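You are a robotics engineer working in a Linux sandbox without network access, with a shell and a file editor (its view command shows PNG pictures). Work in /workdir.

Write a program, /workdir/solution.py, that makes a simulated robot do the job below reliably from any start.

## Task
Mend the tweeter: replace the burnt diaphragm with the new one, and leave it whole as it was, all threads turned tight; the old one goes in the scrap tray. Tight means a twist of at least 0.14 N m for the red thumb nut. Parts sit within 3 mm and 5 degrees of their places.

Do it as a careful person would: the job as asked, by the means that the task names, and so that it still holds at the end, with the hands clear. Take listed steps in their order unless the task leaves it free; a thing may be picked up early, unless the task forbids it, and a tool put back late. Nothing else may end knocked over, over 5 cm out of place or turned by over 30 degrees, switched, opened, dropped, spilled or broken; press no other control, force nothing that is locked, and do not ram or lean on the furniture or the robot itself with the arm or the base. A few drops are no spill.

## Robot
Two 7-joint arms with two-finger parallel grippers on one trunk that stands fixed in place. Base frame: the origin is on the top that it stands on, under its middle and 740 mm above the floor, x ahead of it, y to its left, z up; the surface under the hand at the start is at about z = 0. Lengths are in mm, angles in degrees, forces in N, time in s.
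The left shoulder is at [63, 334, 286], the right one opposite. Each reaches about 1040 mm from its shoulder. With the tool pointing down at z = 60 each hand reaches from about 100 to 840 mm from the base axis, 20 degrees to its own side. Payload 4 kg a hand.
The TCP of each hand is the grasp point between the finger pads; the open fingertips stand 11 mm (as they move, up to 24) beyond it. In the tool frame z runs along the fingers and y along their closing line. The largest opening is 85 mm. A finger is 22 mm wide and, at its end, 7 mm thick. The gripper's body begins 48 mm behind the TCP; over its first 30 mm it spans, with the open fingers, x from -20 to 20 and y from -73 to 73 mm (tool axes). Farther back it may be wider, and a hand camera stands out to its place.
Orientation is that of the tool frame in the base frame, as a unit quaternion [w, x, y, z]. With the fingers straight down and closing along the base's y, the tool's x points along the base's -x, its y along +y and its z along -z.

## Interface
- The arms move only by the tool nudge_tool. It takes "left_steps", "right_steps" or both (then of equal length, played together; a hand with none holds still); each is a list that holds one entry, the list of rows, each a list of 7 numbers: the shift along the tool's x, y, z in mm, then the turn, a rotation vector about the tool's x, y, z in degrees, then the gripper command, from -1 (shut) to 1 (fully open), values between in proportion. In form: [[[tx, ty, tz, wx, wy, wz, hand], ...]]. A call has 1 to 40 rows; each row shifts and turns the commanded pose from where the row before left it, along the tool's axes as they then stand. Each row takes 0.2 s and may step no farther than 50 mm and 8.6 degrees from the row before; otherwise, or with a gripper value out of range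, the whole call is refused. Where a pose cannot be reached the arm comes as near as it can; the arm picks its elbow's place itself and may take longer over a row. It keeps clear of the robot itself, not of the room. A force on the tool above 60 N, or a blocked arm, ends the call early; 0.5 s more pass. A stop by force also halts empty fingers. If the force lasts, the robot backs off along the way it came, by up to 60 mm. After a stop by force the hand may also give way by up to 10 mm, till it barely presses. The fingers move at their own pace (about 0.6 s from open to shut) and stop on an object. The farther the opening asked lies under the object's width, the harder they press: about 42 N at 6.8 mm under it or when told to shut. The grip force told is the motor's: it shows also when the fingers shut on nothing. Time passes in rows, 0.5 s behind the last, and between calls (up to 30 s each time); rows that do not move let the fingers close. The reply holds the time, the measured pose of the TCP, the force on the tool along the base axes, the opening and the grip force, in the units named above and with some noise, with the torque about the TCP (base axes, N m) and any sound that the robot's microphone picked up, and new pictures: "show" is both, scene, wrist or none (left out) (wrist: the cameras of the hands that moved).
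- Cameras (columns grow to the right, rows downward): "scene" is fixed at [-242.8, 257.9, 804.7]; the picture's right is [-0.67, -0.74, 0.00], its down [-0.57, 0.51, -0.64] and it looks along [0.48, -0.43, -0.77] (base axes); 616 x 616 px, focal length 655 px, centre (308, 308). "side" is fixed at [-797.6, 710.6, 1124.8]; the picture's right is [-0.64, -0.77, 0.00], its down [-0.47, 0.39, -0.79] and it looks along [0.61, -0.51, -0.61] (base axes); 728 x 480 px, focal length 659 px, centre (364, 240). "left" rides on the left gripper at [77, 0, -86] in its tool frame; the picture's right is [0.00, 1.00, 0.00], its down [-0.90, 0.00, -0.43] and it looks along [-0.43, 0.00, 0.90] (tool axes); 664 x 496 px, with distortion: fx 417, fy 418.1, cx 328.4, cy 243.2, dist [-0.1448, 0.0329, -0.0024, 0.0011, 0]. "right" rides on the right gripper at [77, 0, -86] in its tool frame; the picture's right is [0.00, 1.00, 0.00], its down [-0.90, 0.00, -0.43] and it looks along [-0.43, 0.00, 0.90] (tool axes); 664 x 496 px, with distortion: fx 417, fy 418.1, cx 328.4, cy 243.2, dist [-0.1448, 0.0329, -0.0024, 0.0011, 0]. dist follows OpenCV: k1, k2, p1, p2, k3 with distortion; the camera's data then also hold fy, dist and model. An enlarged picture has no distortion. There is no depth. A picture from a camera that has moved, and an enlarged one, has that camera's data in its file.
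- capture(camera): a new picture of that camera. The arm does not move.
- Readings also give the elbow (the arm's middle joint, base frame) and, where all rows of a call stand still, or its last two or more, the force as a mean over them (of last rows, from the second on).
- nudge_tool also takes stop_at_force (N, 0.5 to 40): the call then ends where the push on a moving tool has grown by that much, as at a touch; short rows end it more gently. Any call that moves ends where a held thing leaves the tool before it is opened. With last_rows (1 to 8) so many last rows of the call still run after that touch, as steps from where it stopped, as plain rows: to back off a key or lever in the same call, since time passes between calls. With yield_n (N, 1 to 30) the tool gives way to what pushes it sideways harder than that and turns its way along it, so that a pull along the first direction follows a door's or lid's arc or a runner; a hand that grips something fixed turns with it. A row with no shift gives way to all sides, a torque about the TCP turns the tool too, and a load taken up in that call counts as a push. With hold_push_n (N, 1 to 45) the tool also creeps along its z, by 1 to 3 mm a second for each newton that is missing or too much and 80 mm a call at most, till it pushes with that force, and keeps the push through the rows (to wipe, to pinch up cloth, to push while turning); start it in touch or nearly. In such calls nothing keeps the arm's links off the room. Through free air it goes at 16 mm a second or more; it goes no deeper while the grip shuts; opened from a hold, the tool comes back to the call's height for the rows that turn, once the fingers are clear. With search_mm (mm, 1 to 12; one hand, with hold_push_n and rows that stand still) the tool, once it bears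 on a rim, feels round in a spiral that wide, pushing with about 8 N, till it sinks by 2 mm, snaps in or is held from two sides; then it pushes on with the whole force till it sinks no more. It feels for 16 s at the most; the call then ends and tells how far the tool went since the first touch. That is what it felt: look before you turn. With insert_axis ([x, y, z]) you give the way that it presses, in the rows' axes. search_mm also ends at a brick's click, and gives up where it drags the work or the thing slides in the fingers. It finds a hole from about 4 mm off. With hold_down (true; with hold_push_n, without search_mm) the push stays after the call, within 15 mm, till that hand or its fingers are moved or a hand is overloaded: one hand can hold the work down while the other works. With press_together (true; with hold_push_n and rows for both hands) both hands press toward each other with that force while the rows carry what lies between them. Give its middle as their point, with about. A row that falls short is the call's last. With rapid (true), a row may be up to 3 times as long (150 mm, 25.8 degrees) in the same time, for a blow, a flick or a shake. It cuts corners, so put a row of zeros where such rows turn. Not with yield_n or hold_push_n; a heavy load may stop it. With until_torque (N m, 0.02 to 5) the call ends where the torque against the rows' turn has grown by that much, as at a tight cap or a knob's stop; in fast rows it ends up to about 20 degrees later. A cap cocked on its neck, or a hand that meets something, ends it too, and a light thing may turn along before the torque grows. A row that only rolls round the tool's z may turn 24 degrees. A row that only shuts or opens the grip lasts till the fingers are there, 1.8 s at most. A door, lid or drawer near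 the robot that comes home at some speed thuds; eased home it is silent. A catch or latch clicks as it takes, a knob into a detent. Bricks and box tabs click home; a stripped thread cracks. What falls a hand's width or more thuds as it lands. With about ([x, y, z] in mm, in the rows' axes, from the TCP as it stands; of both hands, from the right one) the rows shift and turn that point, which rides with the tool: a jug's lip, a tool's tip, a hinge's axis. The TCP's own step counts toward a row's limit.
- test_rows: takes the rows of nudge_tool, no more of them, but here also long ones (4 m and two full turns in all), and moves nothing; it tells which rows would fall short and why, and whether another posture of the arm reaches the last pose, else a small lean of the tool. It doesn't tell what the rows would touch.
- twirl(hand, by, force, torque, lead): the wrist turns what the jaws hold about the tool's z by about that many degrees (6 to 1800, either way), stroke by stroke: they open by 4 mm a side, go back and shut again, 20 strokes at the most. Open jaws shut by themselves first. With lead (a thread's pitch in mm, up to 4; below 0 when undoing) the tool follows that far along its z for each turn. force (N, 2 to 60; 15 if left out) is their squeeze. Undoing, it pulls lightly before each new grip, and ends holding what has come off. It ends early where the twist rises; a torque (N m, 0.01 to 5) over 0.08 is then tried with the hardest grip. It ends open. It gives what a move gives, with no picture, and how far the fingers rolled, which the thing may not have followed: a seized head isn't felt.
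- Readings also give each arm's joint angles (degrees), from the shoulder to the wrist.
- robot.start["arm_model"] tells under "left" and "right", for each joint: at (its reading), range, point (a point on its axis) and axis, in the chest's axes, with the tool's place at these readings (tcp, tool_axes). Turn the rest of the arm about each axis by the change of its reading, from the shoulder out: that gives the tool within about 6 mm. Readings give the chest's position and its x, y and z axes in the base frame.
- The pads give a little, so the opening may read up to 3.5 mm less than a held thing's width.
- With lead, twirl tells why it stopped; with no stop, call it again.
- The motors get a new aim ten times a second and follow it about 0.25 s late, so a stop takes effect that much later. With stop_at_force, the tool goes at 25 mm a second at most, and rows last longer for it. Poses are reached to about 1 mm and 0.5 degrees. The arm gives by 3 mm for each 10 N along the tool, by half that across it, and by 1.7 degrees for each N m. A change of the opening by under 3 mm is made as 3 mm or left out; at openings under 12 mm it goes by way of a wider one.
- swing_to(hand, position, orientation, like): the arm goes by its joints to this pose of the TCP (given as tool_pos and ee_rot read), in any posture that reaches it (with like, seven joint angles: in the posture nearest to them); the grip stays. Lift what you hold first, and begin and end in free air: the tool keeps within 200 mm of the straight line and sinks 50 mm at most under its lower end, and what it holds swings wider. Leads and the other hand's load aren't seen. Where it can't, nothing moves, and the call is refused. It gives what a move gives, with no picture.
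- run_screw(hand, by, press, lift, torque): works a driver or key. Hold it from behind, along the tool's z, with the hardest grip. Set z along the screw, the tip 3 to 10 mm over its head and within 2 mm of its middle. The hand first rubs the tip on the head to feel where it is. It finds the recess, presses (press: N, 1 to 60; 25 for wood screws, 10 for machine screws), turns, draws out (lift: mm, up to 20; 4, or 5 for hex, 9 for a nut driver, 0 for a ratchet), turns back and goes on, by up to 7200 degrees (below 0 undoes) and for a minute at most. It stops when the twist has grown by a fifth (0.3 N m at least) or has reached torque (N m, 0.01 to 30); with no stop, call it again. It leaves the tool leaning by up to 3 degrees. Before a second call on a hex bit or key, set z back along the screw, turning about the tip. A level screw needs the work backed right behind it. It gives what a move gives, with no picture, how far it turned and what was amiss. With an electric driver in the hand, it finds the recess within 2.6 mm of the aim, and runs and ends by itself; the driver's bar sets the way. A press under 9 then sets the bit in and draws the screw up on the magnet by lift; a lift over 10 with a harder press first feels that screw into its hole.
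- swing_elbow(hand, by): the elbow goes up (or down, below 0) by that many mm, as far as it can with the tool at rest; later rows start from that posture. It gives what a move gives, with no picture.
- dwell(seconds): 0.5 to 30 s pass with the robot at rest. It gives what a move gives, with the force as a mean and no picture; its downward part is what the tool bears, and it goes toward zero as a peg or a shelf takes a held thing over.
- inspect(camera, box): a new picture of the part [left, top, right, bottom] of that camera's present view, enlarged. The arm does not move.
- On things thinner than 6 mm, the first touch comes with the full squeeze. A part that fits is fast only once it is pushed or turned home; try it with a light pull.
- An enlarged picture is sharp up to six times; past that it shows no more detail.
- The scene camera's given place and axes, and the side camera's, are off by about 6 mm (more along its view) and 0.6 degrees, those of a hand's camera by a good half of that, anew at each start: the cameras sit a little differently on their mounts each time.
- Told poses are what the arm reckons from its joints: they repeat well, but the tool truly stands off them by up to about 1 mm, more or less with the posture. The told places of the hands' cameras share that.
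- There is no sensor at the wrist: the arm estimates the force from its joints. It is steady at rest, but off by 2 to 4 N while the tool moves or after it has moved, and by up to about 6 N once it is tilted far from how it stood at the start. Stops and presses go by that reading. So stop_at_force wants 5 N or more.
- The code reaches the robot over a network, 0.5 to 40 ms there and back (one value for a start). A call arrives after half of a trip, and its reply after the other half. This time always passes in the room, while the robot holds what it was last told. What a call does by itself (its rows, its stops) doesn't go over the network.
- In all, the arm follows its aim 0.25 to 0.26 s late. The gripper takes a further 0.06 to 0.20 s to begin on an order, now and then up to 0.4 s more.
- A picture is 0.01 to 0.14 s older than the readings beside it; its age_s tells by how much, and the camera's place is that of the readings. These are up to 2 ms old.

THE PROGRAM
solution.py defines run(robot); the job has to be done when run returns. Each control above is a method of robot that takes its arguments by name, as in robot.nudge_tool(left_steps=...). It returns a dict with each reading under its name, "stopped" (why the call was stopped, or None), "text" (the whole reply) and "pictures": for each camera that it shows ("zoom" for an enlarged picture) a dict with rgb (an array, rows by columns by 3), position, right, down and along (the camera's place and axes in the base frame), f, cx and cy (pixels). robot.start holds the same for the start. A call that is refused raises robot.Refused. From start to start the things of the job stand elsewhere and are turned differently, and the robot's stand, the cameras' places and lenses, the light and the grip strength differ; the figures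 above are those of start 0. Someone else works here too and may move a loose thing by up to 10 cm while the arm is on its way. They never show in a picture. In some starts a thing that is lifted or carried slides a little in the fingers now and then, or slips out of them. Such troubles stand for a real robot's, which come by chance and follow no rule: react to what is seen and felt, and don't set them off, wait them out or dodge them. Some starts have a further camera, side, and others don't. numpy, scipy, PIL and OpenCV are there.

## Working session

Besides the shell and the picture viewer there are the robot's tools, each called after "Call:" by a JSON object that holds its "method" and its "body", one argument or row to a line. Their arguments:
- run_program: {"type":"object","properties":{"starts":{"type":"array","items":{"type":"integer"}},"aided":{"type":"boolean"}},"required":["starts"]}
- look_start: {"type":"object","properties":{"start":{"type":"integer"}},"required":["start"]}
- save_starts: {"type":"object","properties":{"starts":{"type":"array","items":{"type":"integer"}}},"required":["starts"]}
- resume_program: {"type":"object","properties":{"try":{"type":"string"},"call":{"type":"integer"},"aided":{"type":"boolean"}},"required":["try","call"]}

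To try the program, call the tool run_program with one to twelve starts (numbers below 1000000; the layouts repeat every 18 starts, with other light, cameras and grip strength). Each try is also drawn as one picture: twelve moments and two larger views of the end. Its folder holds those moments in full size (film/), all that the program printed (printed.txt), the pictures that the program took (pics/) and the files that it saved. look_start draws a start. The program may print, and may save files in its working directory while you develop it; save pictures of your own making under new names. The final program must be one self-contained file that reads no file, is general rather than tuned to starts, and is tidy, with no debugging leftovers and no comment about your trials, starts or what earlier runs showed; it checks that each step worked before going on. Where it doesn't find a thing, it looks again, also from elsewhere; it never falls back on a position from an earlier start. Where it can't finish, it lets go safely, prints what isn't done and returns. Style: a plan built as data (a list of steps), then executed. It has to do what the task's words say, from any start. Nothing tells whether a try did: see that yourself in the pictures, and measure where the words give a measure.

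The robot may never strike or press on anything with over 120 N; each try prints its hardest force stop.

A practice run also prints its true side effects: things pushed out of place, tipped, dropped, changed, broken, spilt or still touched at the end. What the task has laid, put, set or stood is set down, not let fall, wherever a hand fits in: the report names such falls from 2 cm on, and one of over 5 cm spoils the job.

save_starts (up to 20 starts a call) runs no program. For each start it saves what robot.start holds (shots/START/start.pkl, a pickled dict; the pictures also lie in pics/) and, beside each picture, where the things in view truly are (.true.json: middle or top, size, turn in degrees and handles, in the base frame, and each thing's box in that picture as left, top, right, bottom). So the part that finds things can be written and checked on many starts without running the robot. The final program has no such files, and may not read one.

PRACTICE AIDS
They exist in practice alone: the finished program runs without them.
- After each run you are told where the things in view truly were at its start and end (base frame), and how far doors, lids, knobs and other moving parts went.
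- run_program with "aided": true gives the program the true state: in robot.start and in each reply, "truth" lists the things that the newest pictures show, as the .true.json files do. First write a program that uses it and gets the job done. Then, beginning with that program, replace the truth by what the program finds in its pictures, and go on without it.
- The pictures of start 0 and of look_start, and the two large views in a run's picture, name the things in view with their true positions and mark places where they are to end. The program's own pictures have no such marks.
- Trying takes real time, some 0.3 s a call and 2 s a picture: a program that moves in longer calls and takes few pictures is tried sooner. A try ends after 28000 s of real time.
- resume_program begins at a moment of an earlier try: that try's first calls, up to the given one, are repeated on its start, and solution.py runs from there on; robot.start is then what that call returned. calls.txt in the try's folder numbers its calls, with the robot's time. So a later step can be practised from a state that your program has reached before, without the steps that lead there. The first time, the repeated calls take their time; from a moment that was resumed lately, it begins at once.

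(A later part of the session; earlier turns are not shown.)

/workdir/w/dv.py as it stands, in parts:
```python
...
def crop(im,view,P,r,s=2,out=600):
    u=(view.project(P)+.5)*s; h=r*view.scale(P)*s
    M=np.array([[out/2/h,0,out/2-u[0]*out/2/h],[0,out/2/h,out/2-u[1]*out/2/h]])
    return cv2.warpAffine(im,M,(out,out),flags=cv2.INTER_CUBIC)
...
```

```bash
cd /workdir; ls runs/033_start265 runs/033_start265/film; ls runs/033_start265/pics | wc -l; sed -n 1,110p runs/033_start265/calls.txt | cut -c1-200
```

```text
runs/033_start265:
calls.txt
film
film.png
pics
printed.txt
solution.py

runs/033_start265/film:
00_0s.png
01_40s.png
02_115s.png
03_194s.png
04_324s.png
05_510s.png
06_826s.png
07_1042s.png
08_1307s.png
09_1587s.png
10_1953s.png
11_2403s.png
502
1 0.1 s capture
2 0.2 s capture
3 1.2 s nudge_tool
4 9.1 s swing_to
5 9.8 s nudge_tool
6 17.2 s swing_to
7 17.3 s test_rows
8 19.4 s nudge_tool
9 19.4 s capture
10 19.7 s test_rows
11 20.4 s nudge_tool
12 20.4 s capture
13 20.5 s inspect
14 21.5 s capture
15 21.9 s test_rows
16 24.0 s nudge_tool
17 24.1 s inspect
18 24.4 s capture
19 24.9 s test_rows
20 27.5 s nudge_tool
21 27.5 s inspect
22 27.9 s capture
23 28.2 s test_rows
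24 32.5 s nudge_tool
25 32.6 s inspect
26 33.0 s capture
27 33.0 s capture
28 33.1 s capture
29 35.1 s test_rows
30 39.4 s nudge_tool
31 39.4 s capture
32 40.2 s capture
33 40.3 s capture
34 41.0 s test_rows
35 46.5 s nudge_tool
36 46.6 s capture
37 47.5 s test_rows
38 50.2 s nudge_tool
39 50.2 s inspect
40 50.7 s test_rows
41 54.5 s nudge_tool
42 54.5 s inspect
43 84.5 s test_rows
44 88.3 s nudge_tool
45 88.3 s inspect
46 90.5 s nudge_tool
47 91.7 s nudge_tool
48 92.4 s nudge_tool
49 92.4 s test_rows
50 92.4 s test_rows
51 93.6 s nudge_tool
52 96.3 s nudge_tool
53 97.6 s nudge_tool
54 102.8 s nudge_tool
55 103.8 s nudge_tool
56 109.1 s nudge_tool
57 110.0 s nudge_tool
58 115.2 s nudge_tool
59 116.1 s nudge_tool
60 121.3 s nudge_tool
61 122.3 s nudge_tool
62 127.6 s nudge_tool
63 128.7 s nudge_tool
64 134.1 s nudge_tool
65 135.2 s nudge_tool
66 140.4 s nudge_tool
67 141.4 s nudge_tool
68 146.6 s nudge_tool
69 147.7 s nudge_tool
70 152.8 s nudge_tool
71 153.9 s nudge_tool
72 159.1 s nudge_tool
73 160.1 s nudge_tool
74 165.1 s nudge_tool
75 166.2 s nudge_tool
76 171.5 s nudge_tool
77 172.2 s nudge_tool
78 172.9 s nudge_tool
79 173.9 s nudge_tool
80 178.9 s nudge_tool
81 179.8 s nudge_tool
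82 182.7 s nudge_tool
83 183.4 s nudge_tool
84 184.3 s nudge_tool
85 185.2 s test_rows
86 187.3 s nudge_tool
87 189.4 s nudge_tool
88 191.6 s nudge_tool
89 192.9 s nudge_tool
90 194.0 s nudge_tool
91 194.1 s inspect
92 194.5 s test_rows
93 197.2 s nudge_tool
94 197.2 s inspect
95 199.4 s nudge_tool
96 200.5 s nudge_tool
97 201.2 s nudge_tool
98 201.3 s test_rows
99 201.3 s test_rows
100 202.4 s nudge_tool
101 205.8 s nudge_tool
102 206.7 s nudge_tool
103 211.5 s nudge_tool
104 212.4 s nudge_tool
105 217.5 s nudge_tool
106 218.5 s nudge_tool
107 223.4 s nudge_tool
108 224.3 s nudge_tool
109 229.3 s nudge_tool
110 230.3 s nudge_tool
```

View /workdir/runs/033_start265/film.png

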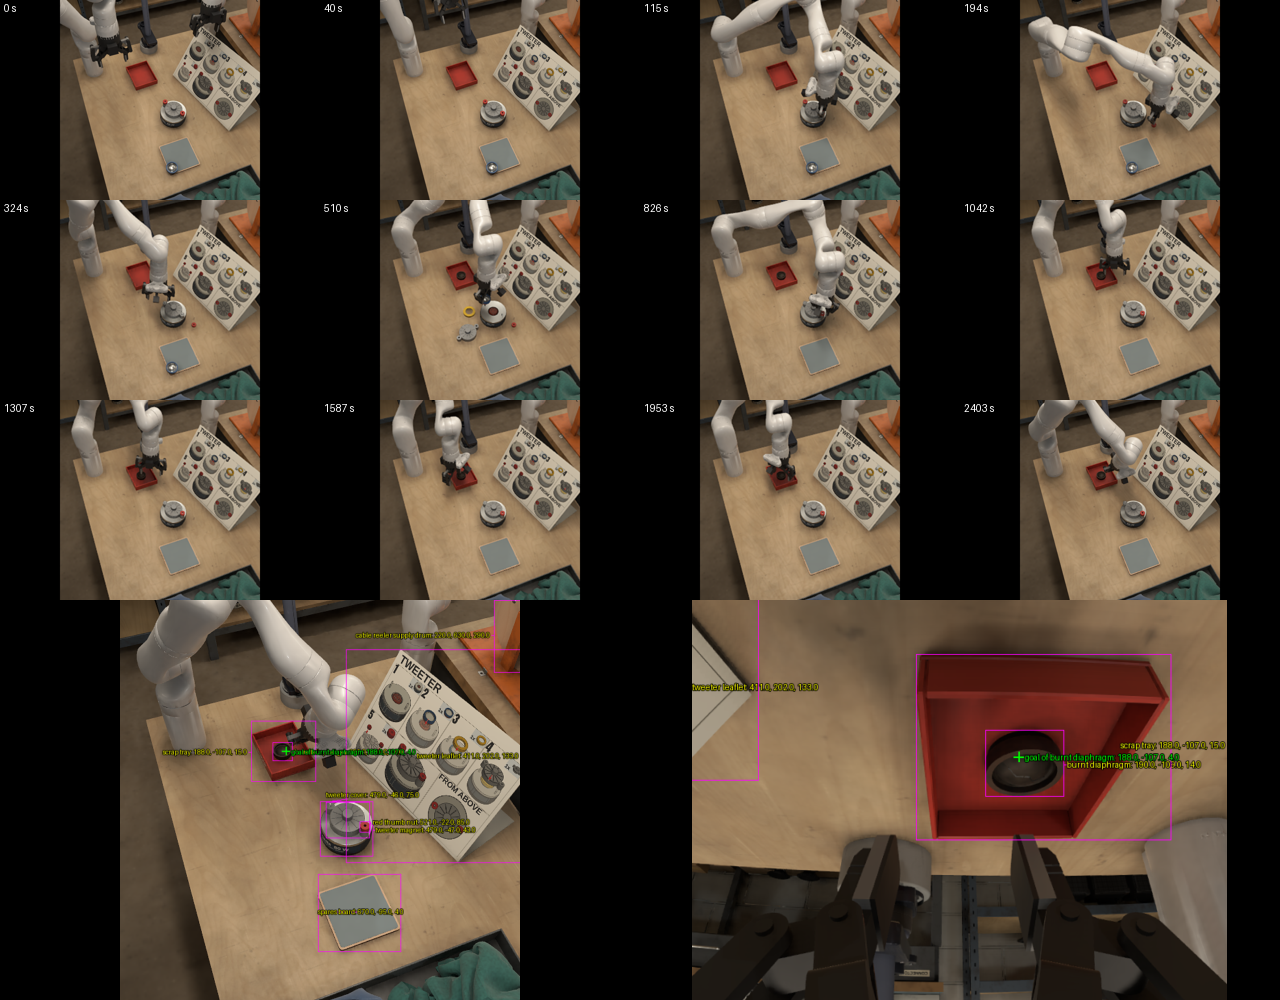

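```bash
cd /workdir; sed -n 110,175p runs/033_start265/calls.txt | cut -c1-200 | paste - - - ; cat runs/033_start265/printed.txt | head -40; ls runs/033_start265/pics | grep png | sed -n 20,60p | paste - - - -
```

```text
110 230.3 s nudge_tool	111 235.2 s nudge_tool	112 236.3 s nudge_tool
113 241.3 s nudge_tool	114 242.2 s nudge_tool	115 247.0 s nudge_tool
116 248.0 s nudge_tool	117 253.1 s nudge_tool	118 254.0 s nudge_tool
119 259.0 s nudge_tool	120 260.2 s nudge_tool	121 265.2 s nudge_tool
122 266.3 s nudge_tool	123 271.2 s nudge_tool	124 272.3 s nudge_tool
125 277.4 s nudge_tool	126 278.1 s nudge_tool	127 278.8 s nudge_tool
128 279.9 s nudge_tool	129 284.9 s nudge_tool	130 285.8 s nudge_tool
131 289.4 s nudge_tool	132 290.8 s nudge_tool	133 291.8 s nudge_tool
134 292.6 s test_rows	135 294.0 s nudge_tool	136 294.9 s nudge_tool
137 295.7 s nudge_tool	138 296.5 s test_rows	139 299.6 s nudge_tool
140 299.6 s inspect	141 300.2 s test_rows	142 305.5 s nudge_tool
143 305.6 s inspect	144 323.6 s test_rows	145 327.2 s nudge_tool
146 327.2 s capture	147 328.2 s test_rows	148 331.1 s nudge_tool
149 331.2 s inspect	150 331.7 s test_rows	151 335.4 s nudge_tool
152 335.5 s inspect	153 346.9 s test_rows	154 350.6 s nudge_tool
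155 350.6 s inspect	156 351.3 s test_rows	157 355.0 s nudge_tool
158 355.0 s inspect	159 366.6 s test_rows	160 369.9 s nudge_tool
161 369.9 s inspect	162 370.4 s test_rows	163 374.9 s nudge_tool
164 375.0 s inspect	165 385.8 s test_rows	166 390.0 s nudge_tool
167 390.0 s inspect	168 390.6 s test_rows	169 394.3 s nudge_tool
170 394.4 s inspect	171 406.0 s capture	172 406.0 s capture
173 406.8 s test_rows	174 413.7 s nudge_tool	175 413.7 s capture
1. find the tweeter
2. find the scrap tray
3. have the new diaphragm within reach
4. take off the first nut
5. take off the second nut
  the second nut slipped out of the fingers
6. take off the cover
7. take off the clamp ring
8. put the burnt diaphragm in the scrap tray
9. seat the new diaphragm
10. put the clamp ring back
11. put the cover back
  the cover slipped out of the fingers
12. screw the first nut tight
13. screw the second nut tight
  the second nut can't be made out
  the second nut is nowhere to be seen
  the second nut can't be made out
  the second nut can't be made out
Not done: screw the second nut tight; see that the burnt diaphragm is still in the tray; draw the hand back.
037_scene.png	038_side.png	042_right.png	045_zoom.png
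049_zoom.png	053_zoom.png	112_zoom.png	115_zoom.png
168_zoom.png	171_zoom.png	175_right.png	178_zoom.png
181_zoom.png	185_zoom.png	188_zoom.png	192_zoom.png
195_zoom.png	199_zoom.png	202_zoom.png	203_scene.png
204_side.png	207_right.png	210_zoom.png	213_zoom.png
217_zoom.png	228_zoom.png	231_zoom.png	243_zoom.png
246_zoom.png	254_right.png	261_zoom.png	264_zoom.png
273_zoom.png	274_zoom.png	285_zoom.png	288_zoom.png
291_zoom.png	300_zoom.png	301_zoom.png	314_zoom.png
317_zoom.png			
```

View /workdir/runs/033_start272/film.png

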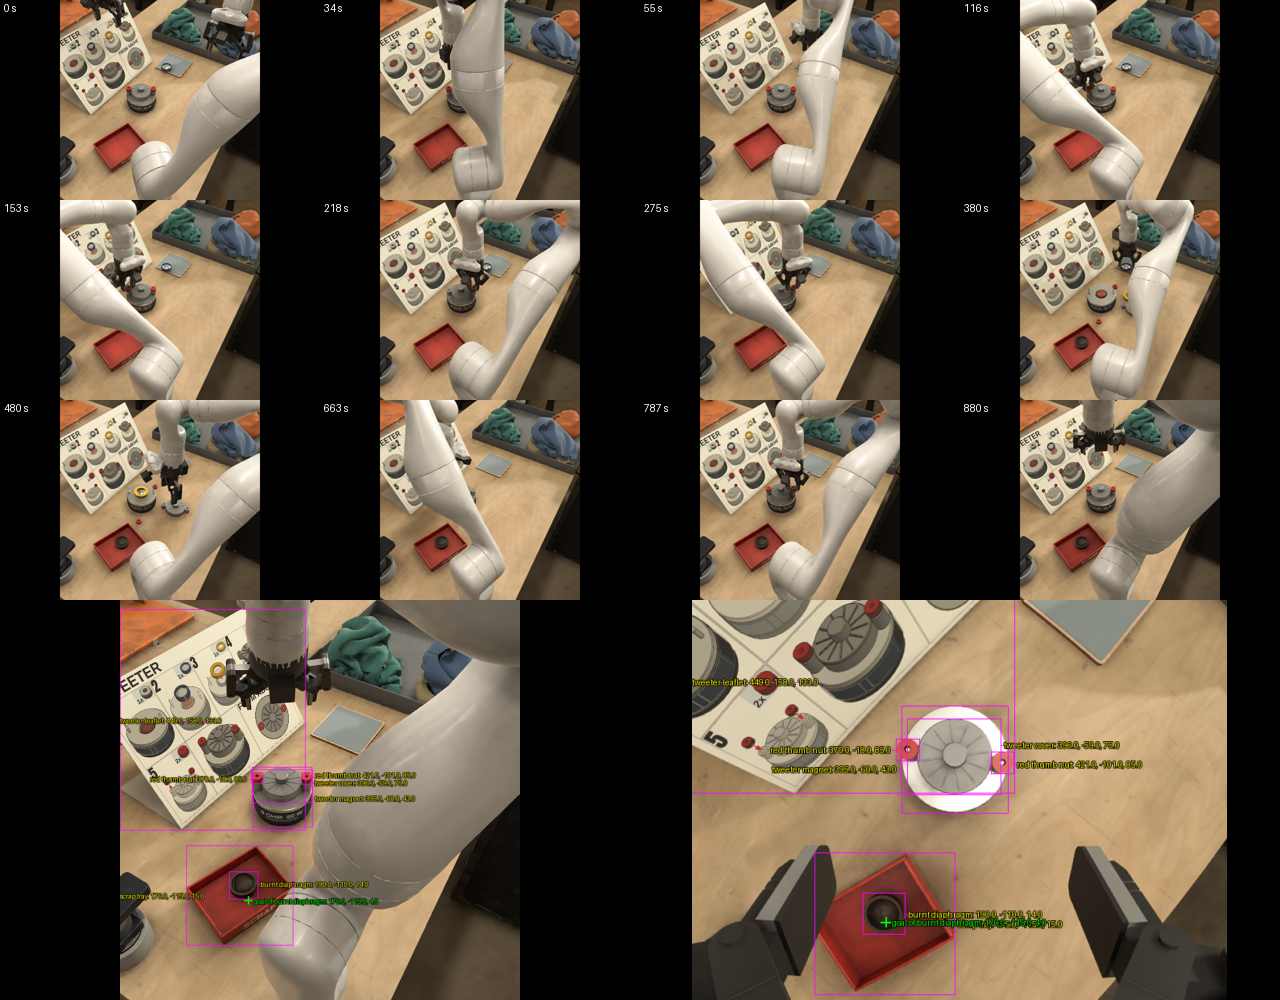

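View /workdir/runs/033_start271/film.png

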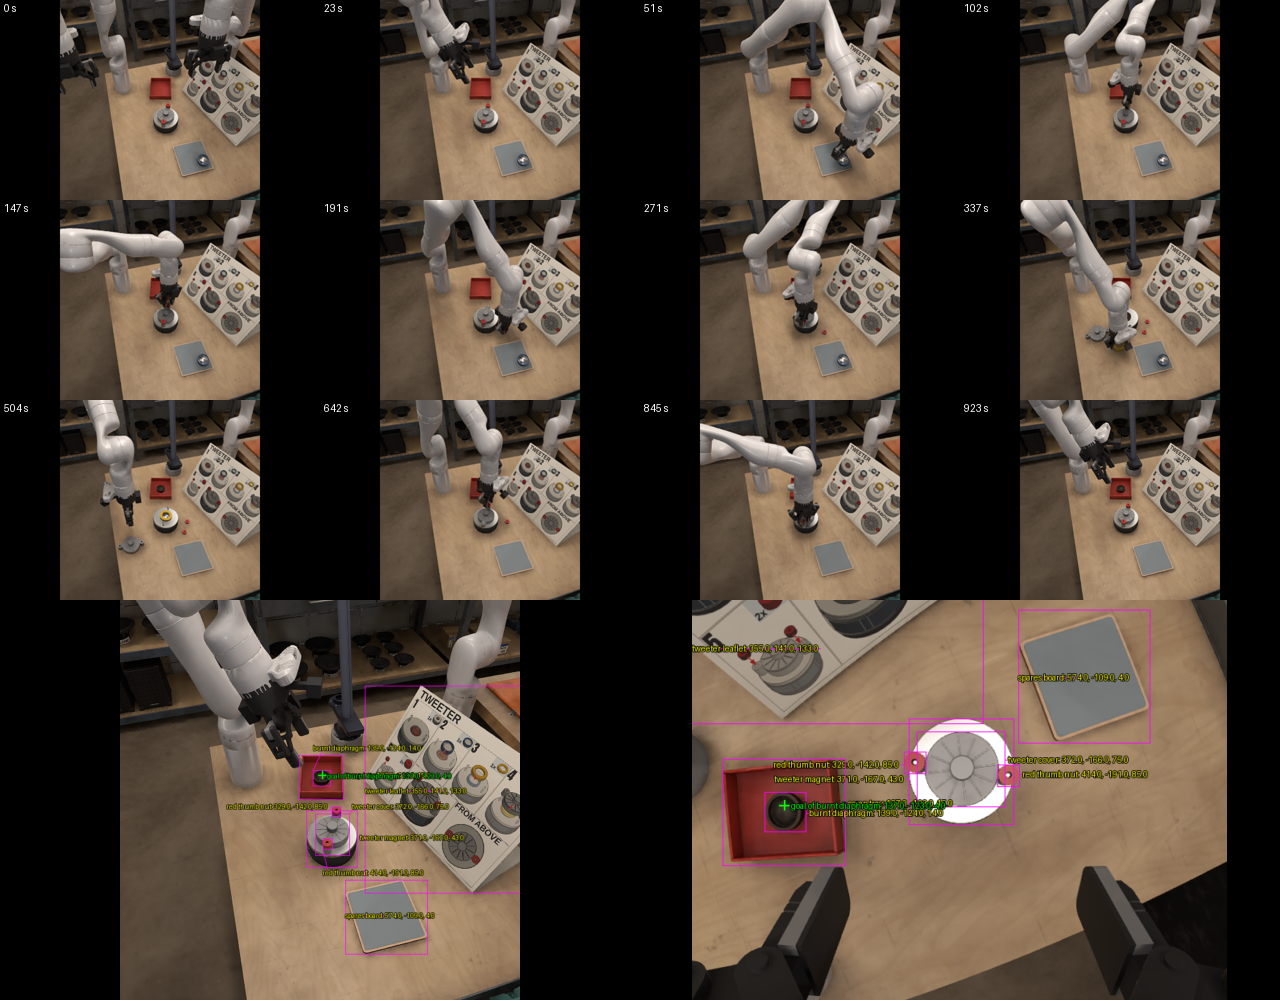

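View /workdir/runs/033_start264/film.png

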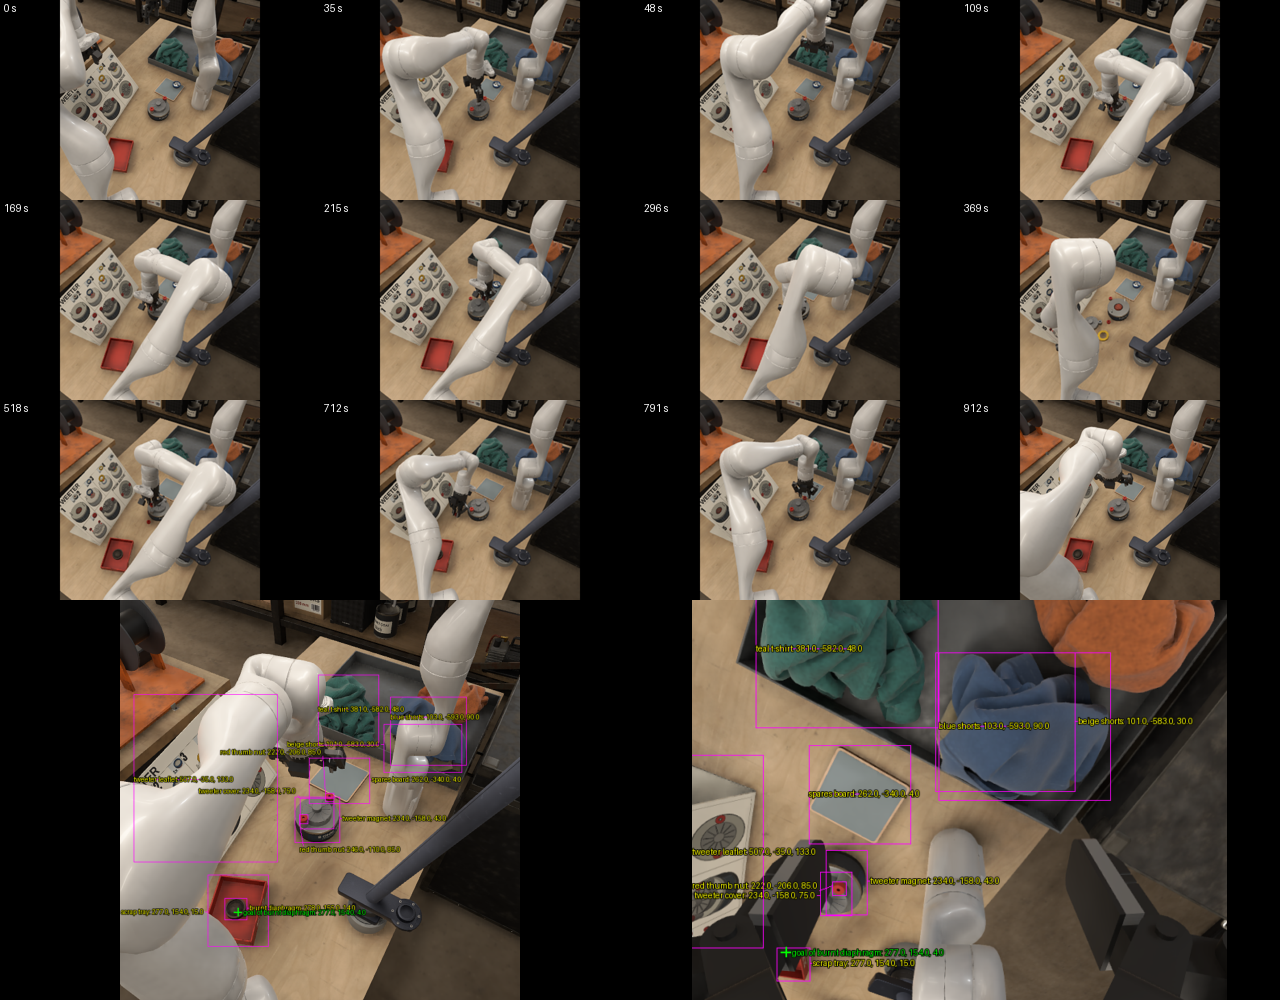

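```bash
cd /workdir; sed -n 1180,1775p solution.py
```

```text
        raise Missing("the tweeter is nowhere to be seen")

    def find_tray(self, hint=None):
        for place in self.search(spot_tray, hint):
            self.bench.tray = place
            return
        raise Missing("the scrap tray is nowhere to be seen")

    def spotter(self, part):
        """A function that spots the part in a view, and no like part that is known to lie elsewhere."""
        twins = [other.pose for other in self.parts.values() if other is not part and other.shape is part.shape
                 and not other.lost]

        def spot(view):
            ground = self.bench.ground()
            sightings = spot_part(view, part.shape, 0, ground) + [
                sighting for sighting in spot_part(view, part.shape, PLATE + 10, ground)
                if apart(sighting[1], self.bench.tweeter) < MAGNET.radius + 10]
            sights = [(twin[:3, 3], view.project(apply(twin, UP * 8))) for twin in twins]
            return [(score, place) for score, place in sightings
                    if all(np.linalg.norm(view.project(apply(place, UP * 8)) - pixel) > 12 * view.scale(at)
                           for at, pixel in sights)]
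        return spot

    def examine(self, part, near):
        """Work out from two sides how the part lies near that point, if it does."""
        bench, seat = self.bench, self.bench.seat_of(part)
        point = np.array([*near[:2], min(bench.known_heights([part])[cell_of(near)], 80) + 8])
        views = self.two_views(point, part.shape.radius + 38, NEAR_VIEW[1:] if part.shape is COVER else NEAR_VIEW)
        place, match = fit_lying(part.shape, point, seat, views, bench.solids(but=[part]))
        if match < 0.85 * part.match:
            return False
        if not part.shape.round and place[:3, 0] @ part.pose[:3, 0] < 0:  # its two ends look alike
            place = place @ upright(0, 0, 0, 180)
        highest, steepest = (8, 15) if part.shape is NUT else (SEAT_DEPTH, 4)
        sunk = -SEAT_DEPTH < place[2, 3] - seat[2, 3] < highest
        part.seated = sunk and apart(place, seat) < SEAT_PLAY and tilt(place) < steepest
        part.pose, part.lost = place, False
        if part.shape is COVER:
            part.width, part.offset = WALL_GRIP if tilt(place) > 120 else KNOB_GRIP
        if part.seated or tilt(place) < 4:
            part.pose = levelled(place, 0 if part.heights.min() < 2 else place[2, 3])
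        return True

    def find(self, part):
        """Look for the part, first where it was last known to be."""
        bench, hint = self.bench, None if part.pose is None else part.middle
        if bench.tweeter_lost:
            self.find_tweeter_again()
        spotted = (place[:3, 3] for place in self.search(self.spotter(part), hint))
        for point in itertools.chain(() if hint is None else (hint,), spotted):
            with contextlib.suppress(OutOfReach):
                self.use(self.arm_to_visit(point), point)
                if self.examine(part, point):
                    return
        raise Missing(f"the {part.name} is nowhere to be seen")

    def measure(self, part, reach=9.0):
        """Fit the part where it is believed to lie, from where the hand is. Returns None if it isn't there."""
        view = self.arm.zoom(part.middle, part.shape.radius + reach + 6)
        others = self.bench.solids(but=[part])
        if shown_share(part.shape, part.pose, [view], others)[1] < 0.35:
            return part.pose
        yaws = (0,) if part.shape.round else range(-6, 7, 2)
        place = sweep(part.shape, part.pose, [view], grid(reach, 0.6), yaws, others)
        place, match = refine(part.shape, place, [view], (3, 3, 0.1, 0.1, 0.1, 3), others=others)
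        least = part.match * (1 if tilt(place) < 45 else 0.72)  # an underside shows fewer edges
        return place if match >= least else None

    def grasps(self, arm, part):
        """The (tool pose, cost) options for taking the part as it lies."""
        axis, slant = part.pose[:3, 2], tilt(part.pose)
        outward, yaw = arm.outward(part.middle), yaw_of(part.pose)
        azimuths, leans, up = outward + np.arange(-135, 136, 15), (0, 8, -8, 16, -16, 24, -24, 32), axis
        low, standing = apply(part.pose, UP * part.grip_height), slant < (60 if part.shape is COVER else 45)
        if standing:
            if not part.shape.round:
                azimuths = (yaw + 90, yaw - 90)
            elif part.seated:
                studs = yaw_of(self.bench.tweeter)
                azimuths = (outward,) if part.shape is NUT else (studs, studs + 180)
        elif part.offset:  # so far off its ears that it stands on its rim after a quarter turn
            low, up, ears = apply(part.pose, UP * 13.5), -axis, yaw_of(part.pose @ pose(axes=DOWN))
            azimuths, leans = ears + np.array([54, 126, -54, -126]), (LEAST_LEAN, -24)
        elif part.shape is COVER:
            low = apply(part.pose, UP * 24)
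            azimuths, leans = (bearing(axis), bearing(axis) + 180), (LEAST_LEAN, -24, 54, 62, 70, 78)
        else:
            up, low = UP, np.array([*part.middle[:2], max(part.heights.min() + 2.5, part.middle[2] - 12)])
            if slant < 160:
                azimuths = (bearing(axis), bearing(axis) + 180)
            leans = (LEAST_LEAN, -24, -16, -8, 0, 8, 16)
        options = []
        for azimuth, aside in itertools.product(azimuths, {part.offset, -part.offset}):
            reverses = standing and not (part.seated or part.shape.round) and abs(wrap(azimuth - yaw - part.side)) > 90
            for lean in (0,) if part.seated else leans:
                axes = tool_axes(azimuth, lean, up)
                pad = low + up * 11 * (math.cos(math.radians(lean)) + abs(math.sin(math.radians(lean))))
                tool = pose(pad + axes @ (0, aside, 11 - fingertip(part.width)), axes)
                held_lean = math.degrees(math.atan2(axis @ axes[:, 0], -axis @ axes[:, 2]))
                beyond = max(0.0, held_lean - MOST_LEAN, LEAST_LEAN - held_lean)
                failures = sum(np.linalg.norm(axes - failed) < 0.3 for failed in part.balked)
                options.append((tool, 1.5 * (abs(lean) if standing else beyond) + 45 * failures + 30 * reverses))
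        return options

    def reach_for(self, part):
        """Bring the open fingers round the part, after a last look at it."""
        bench = self.bench
        for _ in range(5):
            if bench.tweeter_lost:
                self.find_tweeter_again()
            if part.lost:
                self.find(part)
            self.use(self.arm_to_take(part), part.middle)
            arm = self.arm
            arm.opening = part.opening
            tool = self.approach(self.grasps(arm, part), part.opening, HOVER, but=[part])
            place = self.measure(part)
            if place is not None and (part.seated or apart(place, part.pose) < 7):
                break
            self.doubt(part)
        else:
            raise Trouble(f"the {part.name} can't be made out")
        if part.seated:
            spin = 0 if part.shape.round else wrap(yaw_of(place) - yaw_of(bench.tweeter), 180)
            bench.put_tweeter(shifted(bench.tweeter @ upright(0, 0, 0, spin), place[:3, 3] - part.pose[:3, 3]))
        part.pose = place
        options = [option for option, _ in self.grasps(arm, part)]
        tool = min(options, key=lambda option: np.linalg.norm((option - tool)[:3] * (1, 1, 1, 0.005)))
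        way_in = [backed(tool, 20), backed(tool, 7)] if part.offset else [shifted(tool, UP * 7)]
        if arm.move(*way_in, step=5, touch=8) or arm.steer(tool, step=3.5, touch=8):
            if arm.pose[2, 3] > tool[2, 3] + 2.5:
                part.balked += () if part.seated else (tool[:3, :3],)
                self.doubt(part)
                raise Trouble(f"the fingers met something on their way to the {part.name}")
        return tool

    def doubt(self, part):
        """Note that the part has to be looked for, or at first the tweeter that it should sit on."""
        part.doubted = part.seated and not part.doubted
        self.bench.tweeter_lost |= part.doubted
        part.seated, part.lost = part.doubted, not part.doubted

    def close_on(self, part, squeeze=7.0):
        self.arm.set_jaws(part.width - squeeze)
        if not part.width - 3.5 < self.arm.gap < part.width + 2.5:
            self.doubt(part)
            raise Trouble(f"the jaws did not close on the {part.name}")

    def hold(self, part):
        """Note that the part now goes with the hand; the jaws have centred and squared it."""
        arm = self.arm
        grip = inverse(arm.pose) @ part.pose
        middle = apply(grip, UP * part.shape.height / 2)
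        middle[1] = math.copysign(part.offset, middle[1])
        axis = unit(grip[:3, 2] * (1, 0, 1))
        axes = turn(np.degrees(np.cross(grip[:3, 2], axis))) @ grip[:3, :3]
        arm.held, arm.grip = part, pose(middle - axis * part.shape.height / 2, axes)
        if part.seated:
            part.side = azimuth_of(arm.pose) - yaw_of(part.pose)
        part.seated, part.balked = False, ()

    def pulls_free(self):
        """Pull on the gripped nut till it either follows or is felt to hold, and tell whether it followed."""
        arm = self.arm
        start, height = arm.aim, arm.pose[2, 3]
        for pull in (4, 6, 8):
            arm.move(pose((*start[:2, 3], height + pull), start[:3, :3]))
            followed, holds = arm.pose[2, 3] - height, arm.load > 4.5
            if followed > (3 if holds else 1.5):
                return True
            if holds:
                break
        arm.move(start)
        return False

    def stroke_ends(self, tool):
        """The least and the most twist of the wrist at that pose over a nut."""
        ends = -self.arm.free_roll(tool, 1), self.arm.free_roll(tool, -1)
        if ends[1] - ends[0] < 60:
            raise Trouble("the wrist has no room to turn the nut")
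        return ends

    def regrip(self, nut, twist):
        self.arm.set_jaws(nut.width + 8)
        self.arm.roll(self.arm.twist(self.arm.aim) - twist)
        self.close_on(nut)

    def wind_off(self, nut, tool):
        """Undo the nut stroke by stroke, and end with it between the fingers."""
        arm = self.arm
        arm.move(tool)
        least, most = self.stroke_ends(tool)
        self.close_on(nut, squeeze=nut.width)
        turned = 360 * (nut.pose[2, 3] - NUT_SEAT)
        while turned < 2 * THREAD:
            angle = most - arm.twist(arm.aim)
            if turned < THREAD:
                angle = min(angle, THREAD + 90 - turned)
            rise = np.clip(THREAD - turned, 0, angle) / 360
            arm.roll(-angle, rise)
            turned += angle
            nut.pose = shifted(nut.pose, UP * rise)
            height = arm.pose[2, 3]
            if turned > THREAD - 250 and self.pulls_free():
                nut.pose = shifted(nut.pose, UP * (arm.pose[2, 3] - height))
                return
            self.regrip(nut, least)
        raise Trouble(f"the {nut.name} doesn't come off")

    def pick(self, part):
        tool = self.reach_for(part)
        if part.seated and part.shape is NUT:
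            self.wind_off(part, tool)
        else:
            self.close_on(part)
        rise = part.engagement + 6 if part.seated else 10
        self.hold(part)
        self.arm.rise(rise, step=8)

    def check_grip(self):
        """See how the part now lies between the fingers."""
        arm, part = self.arm, self.arm.held
        place, match = fit_held(part.shape, part.pose, arm.zoom(part.middle, part.shape.radius + 10), arm.pose[:3, :3])
        if match < 0.85 * part.match:
            raise Trouble(f"the {part.name} can't be made out between the fingers")
        arm.grip, part.pose = inverse(arm.pose) @ place, place

    def lower(self, tool, beyond=4.0):
        """Sink straight down to that pose and on till something bears. Returns how far above the pose that was."""
        arm = self.arm
        if not arm.move(shifted(arm.aim, UP * (tool[2, 3] - beyond - arm.pose[2, 3])), step=2, touch=5):
            return -math.inf
        return arm.pose[2, 3] - tool[2, 3]

    def let_go(self):
        arm, part = self.arm, self.arm.held
        arm.held = None
        arm.set_jaws(part.width + 12)
        if part.offset:
            arm.move(backed(arm.aim, 30), step=8)
        arm.rise(max(HOVER, part.heights.max() + 45 - arm.aim[2, 3]), step=15)

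    def set_down(self, options, support):
        """Lower the held part by the handiest of the options, and let go once it rests."""
        arm, part = self.arm, self.arm.held
        tool = self.approach(options, part.width + 12, HOVER - 2, but=[part])
        aslant = max(tilt(part.pose), between(tool[:3, 2], -UP)) > 20  # then an edge or a finger may bear first
        touched = arm.move(shifted(tool, UP * 8), step=5, touch=9 if aslant else 6)
        early = arm.pose[2, 3] - tool[2, 3] if touched else self.lower(tool, beyond=9)
        if not -8 < early < (24 if aslant else 14):
            self.bench.bare[within(part.middle, part.shape.radius)] = False
            arm.rise(HOVER)
            raise Trouble(f"the {part.name} found no rest there")
        self.let_go()
        self.swapped = False
        place = None
        if tilt(part.pose) < 20 and abs(early) < 3:
            part.pose = levelled(part.pose, support)
            place = self.measure(part, reach=14)
        part.pose, part.lost = part.pose if place is None else place, place is None

    def spots(self, part, margin, arms, stretch=0.0):
        """The bare spots in the arms' reach that leave that margin round the part, the handiest first."""
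        spots = self.bench.free_spots(part.shape.radius + margin, but=[part])
        for arm in arms:
            spots = spots[abs(np.linalg.norm(spots - arm.shoulder[:2], axis=1) - 465) < 175 + stretch]
        return spots

    def spots_for(self, part, leaning):
        """Where to put the part. A spot is kept for the bulky cover; on a crowded table less room has to do."""
        cover, arms = self.parts["cover"], (self.arm, self.main)
        margin = 34 if leaning else 20 if part.shape is NUT else 14
        kept = self.spots(cover, 16, [self.main])[:1] if cover.seated and not cover.attempted else []
        for share_of_margin, stretch in ((1, 0), (0.7, 25), (0.4, 50), (0.15, 90)):
            spots = self.spots(part, share_of_margin * margin, arms, stretch)
            if leaning and not stretch:
                spots = spots[np.linalg.norm(spots - self.bench.tweeter[:2, 3], axis=1)
                              > MAGNET.radius + part.shape.radius + margin + 18]
            for spot in kept if stretch < 50 else []:
                spots = spots[np.linalg.norm(spots - spot, axis=1) > COVER.radius + part.shape.radius + 20]
            if len(spots):
                break
        return spots

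    def set_aside(self, share_of_lean=1.0):
        """Put the held part on a bare spot, upright or as near to that as the wrist allows."""
        arm, part = self.arm, self.arm.held
        wanted = arm.held_lean()
        lean = share_of_lean * next((float(np.clip(angle, LEAST_LEAN, MOST_LEAN)) for angle, slack in (
            (wanted, 28), (wanted - math.copysign(90, wanted), 6), (wrap(wanted + 180), 30))
            if LEAST_LEAN - slack <= angle <= MOST_LEAN + slack), 0.0)
        leaning = abs(lean) > 20 or abs(wanted) > 45
        spots = self.spots_for(part, leaning)
        if not len(spots):
            self.bench.add(self.overview(self.bench.tweeter[:3, 3]), self.bench.tweeter[:3, 3], 450)
            raise Trouble(f"no room to put the {part.name} down")
        points = [np.array([*spot, 0]) for spot in (spots[:300:10] if leaning else spots[:40:4])]
        twists = range(-40, 41, 20) if leaning else range(-120, 121, 20)
        if abs(wanted - lean + 90) < 30:  # with its top toward the arm it could not be stood up afterwards
            twists = (-115, -100, -85, 85, 100, 115)
        self.set_down([(arm.carrying(point, tool_axes(arm.outward(point) + twist, lean)), 0.3 * rank)
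                       for rank, point in enumerate(points) for twist in twists], 0)

    def recover(self, trouble):
        """After trouble: put down what is held, open the fingers and draw back."""
        arm = self.arm
        if arm is None:
            return
        self.swapped ^= isinstance(trouble, OutOfReach) and not arm.held
        for share_of_lean in (1, 1, 0.5, 0):
            try:
                if arm.held:
                    arm.rise(max(0.0, min(arm.held.engagement, 100 - arm.held.pose[2, 3])), step=8)
                    self.set_aside(share_of_lean)
                else:
                    arm.set_jaws(max(arm.opening, arm.gap + 10))
                    arm.rise(max(0.0, min(HOVER, 160 - arm.aim[2, 3])), step=15)
                return
            except Trouble as further:
                print(f"  {further}")

    def give_up(self):
        """Lower what is still held till it bears, and let go of it."""
        arm = self.arm
        if arm and arm.held:
            with contextlib.suppress(Trouble):
                arm.rise(-arm.held.heights.min() - 8, step=5, touch=9)
                self.let_go()


# ---------------------------------------------------------------- the steps of the repair

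TIGHT = 0.28  # N m, twice the least that counts as tight


class Repair(Worker):
    """The steps. Each may be run again after trouble, and goes on from how things then stand."""

    def find_tweeter(self):
        sightings = [sighting for view in self.fixed_views() for sighting in spot_tweeter(view)]
        hint = max(sightings, key=lambda sighting: sighting[0])[1][:3, 3] if sightings else None
        self.use(self.arm_for(AHEAD if hint is None else hint), AHEAD if hint is None else hint)
        for place in self.search(spot_tweeter, hint):
            self.use(self.arm_for(place[:3, 3]), place[:3, 3])
            if self.calibrate_on(place, NUT_PAIR):
                self.main = self.arm
                return
        raise Missing("the tweeter is nowhere to be seen")

    def bring_near(self, name):
        """Find the part, and hand it on by way of the table if only the other arm can take it."""
        part = self.parts[name]
        if part.lost:
            self.find(part)
        if self.arm_to_take(part) is not self.main:
            self.pick(part)
            self.set_aside()

    def take_off(self, name):
        """End with the part on the table, out of the way of the work on the tweeter."""
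        part = self.parts[name]
        for _ in range(4):
            if part.lost:
                self.find(part)
            if apart(part.pose, self.bench.tweeter) > MAGNET.radius and part.heights.max() < 50:
                return
            self.pick(part)
            self.set_aside()
        raise Trouble(f"the {name} is still on the tweeter")

    def in_tray(self, part):
        return self.bench.tray_edge()[cell_of(part.middle)] < -20 and part.middle[2] < TRAY_SIZE[2] + 5

    def scrap(self, name):
        part, bench = self.parts[name], self.bench
        if part.lost:
            self.find(part)
            self.find_tray(bench.tray[:3, 3])
        if self.in_tray(part):
            return
        self.pick(part)
        arm = self.arm
        for _ in range(3):
            outward, level = arm.outward(bench.tray[:3, 3]), wrap(arm.held_lean(), 180)
            options = [(arm.carrying(apply(bench.tray, (x, y, 4)), tool_axes(outward + twist, lean)),
                        min(abs(lean - level), 40) + 0.3 * math.hypot(x, y))
                       for x in (-24, -12, 0, 12, 24) for y in (-12, 0, 12) for twist in range(-90, 91, 15)
                       for lean in range(-24, 17, 8)]
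            tool = self.approach(options, part.width + 12, HOVER - 2, but=[part])
            sightings = spot_tray(arm.look())
            if not sightings:
                self.set_aside()
                self.find_tray(bench.tray[:3, 3])
                raise Trouble("the scrap tray had been moved")
            seen = sightings[0][1]
            if apart(bench.tray, seen) <= 9 and abs(wrap(yaw_of(seen) - yaw_of(bench.tray), 180)) <= 12:
                break
            bench.tray = seen
        self.set_down([(tool, 0)], 4)
        if part.lost:
            self.find(part)
        if not self.in_tray(part):
            raise Trouble(f"the {name} is not in the tray")

    def pick_upright(self, part):
        """End with the part held level in the main hand, by way of the table if it lies awkwardly."""
        for _ in range(6):
            self.pick(part)
            if self.arm is self.main and abs(self.arm.held_lean()) < 5:
                return
            self.set_aside()
        raise Trouble(f"the {part.name} won't stand upright")

    def line_up(self, part, azimuth, z):
        """Look past the held part at what it goes onto. Returns the tool's pose for the part's underside at z there."""
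        arm, bench = self.arm, self.bench

        def goal():
            held = pose(axes=arm.level_axes(azimuth)) @ arm.grip
            askew = 0 if part.shape.round else yaw_of(bench.tweeter) - yaw_of(held)
            return arm.carrying(np.array([*bench.seat_of(part)[:2, 3], z]), arm.level_axes(azimuth + wrap(askew, 180)))

        back, rise = {NUT: (4, 30), COVER: (22, 44)}.get(part.shape, (48, 48))
        self.travel(shifted(goal(), UP * rise - back * heading(azimuth)))
        self.check_grip()
        if between(arm.grip[:3, 2], -UP) > 10:
            raise Trouble(f"the {part.name} has turned between the fingers")
        view = arm.zoom(apply(bench.seat_of(part), UP * 5), {NUT: 22, COVER: 66}.get(part.shape, 42))
        others, spin = [(part.shape, part.pose)], 0 if part.shape.round else 3
        place = sweep(part.mate, bench.tweeter, [view], grid(10, 0.5), np.arange(-2 * spin, 2 * spin + 1), others)
        place, match = refine(part.mate, place, [view], (3, 3, 0.1, 0, 0, spin), others=others)
        if match < 0.45:
            bench.tweeter_lost = True
            raise Trouble(f"the seat of the {part.name} is not where it was")
        bench.put_tweeter(place)
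        return goal()

    def land(self, tool, engagement):
        """Come down on that pose in short steps, each aimed anew. Returns how far above it the part bears."""
        self.arm.move(pose((*tool[:2, 3], self.arm.aim[2, 3]), tool[:3, :3]))
        for above in (12, 7.5, 4.5, 2):
            if self.arm.steer(shifted(tool, UP * (engagement + above)), step=4, touch=6):
                return self.arm.pose[2, 3] - tool[2, 3]
        return self.lower(tool)

    def put_on(self, name, beneath=None):
        """Seat the part. A second attempt first sees that what lies beneath has not been knocked out of its seat."""
        part = self.parts[name]
        if beneath and part.attempted:
            self.take_off(name)
            self.put_on(beneath)
        part.attempted = True
        if not part.seated:
            self.pick_upright(part)
            arm, seat = self.arm, self.bench.seat_of(part)
            options = []
            for side in (0, 180):
                tool = arm.carrying(seat[:3, 3], tool_axes(yaw_of(seat) + side + (0 if part.shape.round else 90)))
                reverses = not part.shape.round and (tool @ arm.grip)[:3, 0] @ seat[:3, 0] < 0
                options.append((tool, 30 * reverses))
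            azimuth = azimuth_of(self.choose(options, part.width + 12, 60, but=[part])[0])
            for miss in ((0, 0), (1, 0), (-1, 0), (0, 1), (0, -1)):
                tool = self.line_up(part, azimuth, part.seat[1])
                early = self.land(tool @ pose((*miss, 0)), part.engagement)
                if early > 2 and part.shape is RING:  # it has little play, and no coil that rubbing would harm
                    arm.feel_in()
                    early = arm.pose[2, 3] - tool[2, 3]
                if abs(early) < SEAT_DEPTH:
                    break
                arm.move(shifted(arm.aim, UP * (tool[2, 3] + part.engagement + 8 - arm.aim[2, 3])), step=8)
            else:
                raise Trouble(f"the {name} doesn't go into its seat")
            self.let_go()
        self.check_seated(part)

    def check_seated(self, part):
        seat, others = self.bench.seat_of(part), self.bench.solids(but=[part])
        views = self.two_views(apply(seat, UP * part.shape.height), part.shape.radius + 8)
        place = sweep(part.shape, seat, views, layered(grid(SEAT_PLAY + 0.6, 0.6), UP, np.arange(-2, 7)), others=others)
        place, match = refine(part.shape, place, views, (3, 3, 3, 5, 5, 0 if part.shape.round else 3), others=others)
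        sunk = apart(place, seat) < SEAT_PLAY and abs(place[2, 3] - seat[2, 3]) < SEAT_DEPTH and tilt(place) < 3.5
        if sunk and match > 0.85 * part.match:
            part.pose, part.seated, part.lost = levelled(place, seat[2, 3]), True, False
            return
        part.pose, part.seated, part.lost = place, False, True
        raise Trouble(f"the {part.name} is not down in its seat")

    def start_thread(self, nut):
        """Set the nut on its stud and turn it till the thread holds."""
        self.pick_upright(nut)
        arm = self.arm
        top = np.array([*self.bench.seat_of(nut)[:2, 3], NUT_SEAT + THREAD / 360])
        tool = arm.carrying(top, tool_axes(arm.outward(top)))
        self.travel(shifted(tool, UP * 30))
        least, most = self.stroke_ends(tool)
        for miss in ((0, 0), (0.9, 0), (-0.9, 0), (0, 0.9), (0, -0.9)):
            tool = self.line_up(nut, arm.outward(top) + most, top[2])
            early = self.land(tool @ pose((*miss, 0)), 2)
            if abs(early) < 3.5:
                stud = upright(*nut.pose[:2, 3])
                start = pose((*arm.aim[:2, 3], tool[2, 3] - 1), arm.aim[:3, :3])
                arm.move(*(stud @ upright(0, 0, -angle / 360, -angle) @ inverse(stud) @ start
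                           for angle in np.linspace(0, most - least, math.ceil((most - least) / 7.9) + 1)))
                if not self.pulls_free():
                    self.let_go()
                    nut.pose = shifted(self.bench.seat_of(nut), UP * (THREAD - (most - least)) / 360)
                    nut.seated = True
                    return
            arm.rise(14, step=8)
        raise Trouble(f"the {nut.name} doesn't catch on its thread")

    def screw_on(self, name):
        nut = self.parts[name]
        if not nut.seated:
            self.start_thread(nut)
        tool, arm = self.reach_for(nut), self.arm
        if not nut.seated:
            raise Trouble(f"the {name} has come off its stud")
        least, most = self.stroke_ends(tool)
        while nut.pose[2, 3] > NUT_SEAT + 0.25:
            angle = min(most - least, 360 * (nut.pose[2, 3] - NUT_SEAT - 0.2))
            self.regrip(nut, max(least + angle, min(most, angle + 60)))
            arm.roll(angle, -angle / 360)
            nut.pose = shifted(nut.pose, -UP * angle / 360)
        stops = 0
        for _ in range(5):
            reply = arm.twirl(by=400, force=20, torque=TIGHT, lead=1)
            stops = stops + 1 if "torque asked for" in reply["text"] else 0
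            if stops == 2:
                break
            arm.move(shifted(arm.aim, UP * max(0.0, tool[2, 3] - THREAD / 360 - arm.aim[2, 3])))
        else:
            raise Trouble(f"the {name} doesn't come tight")
        arm.opening = nut.width + 12
        arm.rise(HOVER, step=15)
        self.check_seated(nut)

    def check_scrap(self, name):
        part = self.parts[name]
        self.find_tray(self.bench.tray[:3, 3])
        sightings = spot_part(self.arm.look(), part.shape, 4, self.bench.ground())
        if not any(self.bench.tray_edge()[cell_of(place[:3, 3])] < -20 for _, place in sightings):
            part.lost = True
            self.scrap(name)

    def draw_back(self):
        self.overview(self.bench.tweeter[:3, 3])


Step = namedtuple("Step", "title action arguments")

PLAN = [
    Step("find the tweeter", Repair.find_tweeter, ()),
    Step("find the scrap tray", Repair.find_tray, ()),
    Step("have the new diaphragm within reach", Repair.bring_near, ("new diaphragm",)),
    Step("take off the first nut", Repair.take_off, ("first nut",)),
    Step("take off the second nut", Repair.take_off, ("second nut",)),
    Step("take off the cover", Repair.take_off, ("cover",)),
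    Step("take off the clamp ring", Repair.take_off, ("clamp ring",)),
    Step("put the burnt diaphragm in the scrap tray", Repair.scrap, ("burnt diaphragm",)),
    Step("seat the new diaphragm", Repair.put_on, ("new diaphragm",)),
    Step("put the clamp ring back", Repair.put_on, ("clamp ring", "new diaphragm")),
    Step("put the cover back", Repair.put_on, ("cover", "clamp ring")),
    Step("screw the first nut tight", Repair.screw_on, ("first nut",)),
    Step("screw the second nut tight", Repair.screw_on, ("second nut",)),
    Step("see that the burnt diaphragm is still in the tray", Repair.check_scrap, ("burnt diaphragm",)),
    Step("draw the hand back", Repair.draw_back, ()),
]
ATTEMPTS = 6


def carry_out(repair, step):
    attempts = ATTEMPTS
    while attempts > 0:
        try:
            if repair.arm and repair.arm.held:
                raise Trouble(f"the {repair.arm.held.name} is still in the hand")
            step.action(repair, *step.arguments)
            return True
        except Trouble as trouble:
            print(f"  {trouble}")
            repair.recover(trouble)
            attempts -= trouble.weight
    return False


def run(robot):
    repair = Repair(robot)
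    for number, step in enumerate(PLAN):
        print(f"{number + 1}. {step.title}")
        if not carry_out(repair, step):
            repair.give_up()
            print("Not done: " + "; ".join(left.title for left in PLAN[number:]) + ".")
            return
    print("The tweeter is mended.")
```

```bash
cd /workdir; cmp solution.py runs/033_start265/solution.py && echo same; python3 - <<'E'
from PIL import Image, ImageDraw
ims=[]
for s in (262,263,266,267,268,269,270,273):
    im=Image.open(f'runs/033_start{s}/film.png').convert('RGB')
    a=im.crop((110,600,530,1000)); ImageDraw.Draw(a).text((5,5),str(s),fill=(255,255,255)); ims.append(a)
m=Image.new('RGB',(420*4,800))
for i,a in enumerate(ims): m.paste(a,(420*(i%4),400*(i//4)))
m.save('/tmp/ends033.png')
names=['168_zoom','171_zoom','175_right','178_zoom','185_zoom','192_zoom','199_zoom','207_right','210_zoom','213_zoom','203_scene','204_side']
m=Image.new('RGB',(360*4,300*3))
for i,n in enumerate(names):
    a=Image.open(f'runs/033_start265/pics/{n}.png').convert('RGB'); a.thumbnail((360,300)); ImageDraw.Draw(a).text((5,5),n,fill=(255,255,0)); m.paste(a,(360*(i%4),300*(i//4)))
m.save('/tmp/s265.png')
E
```

```text
same
```

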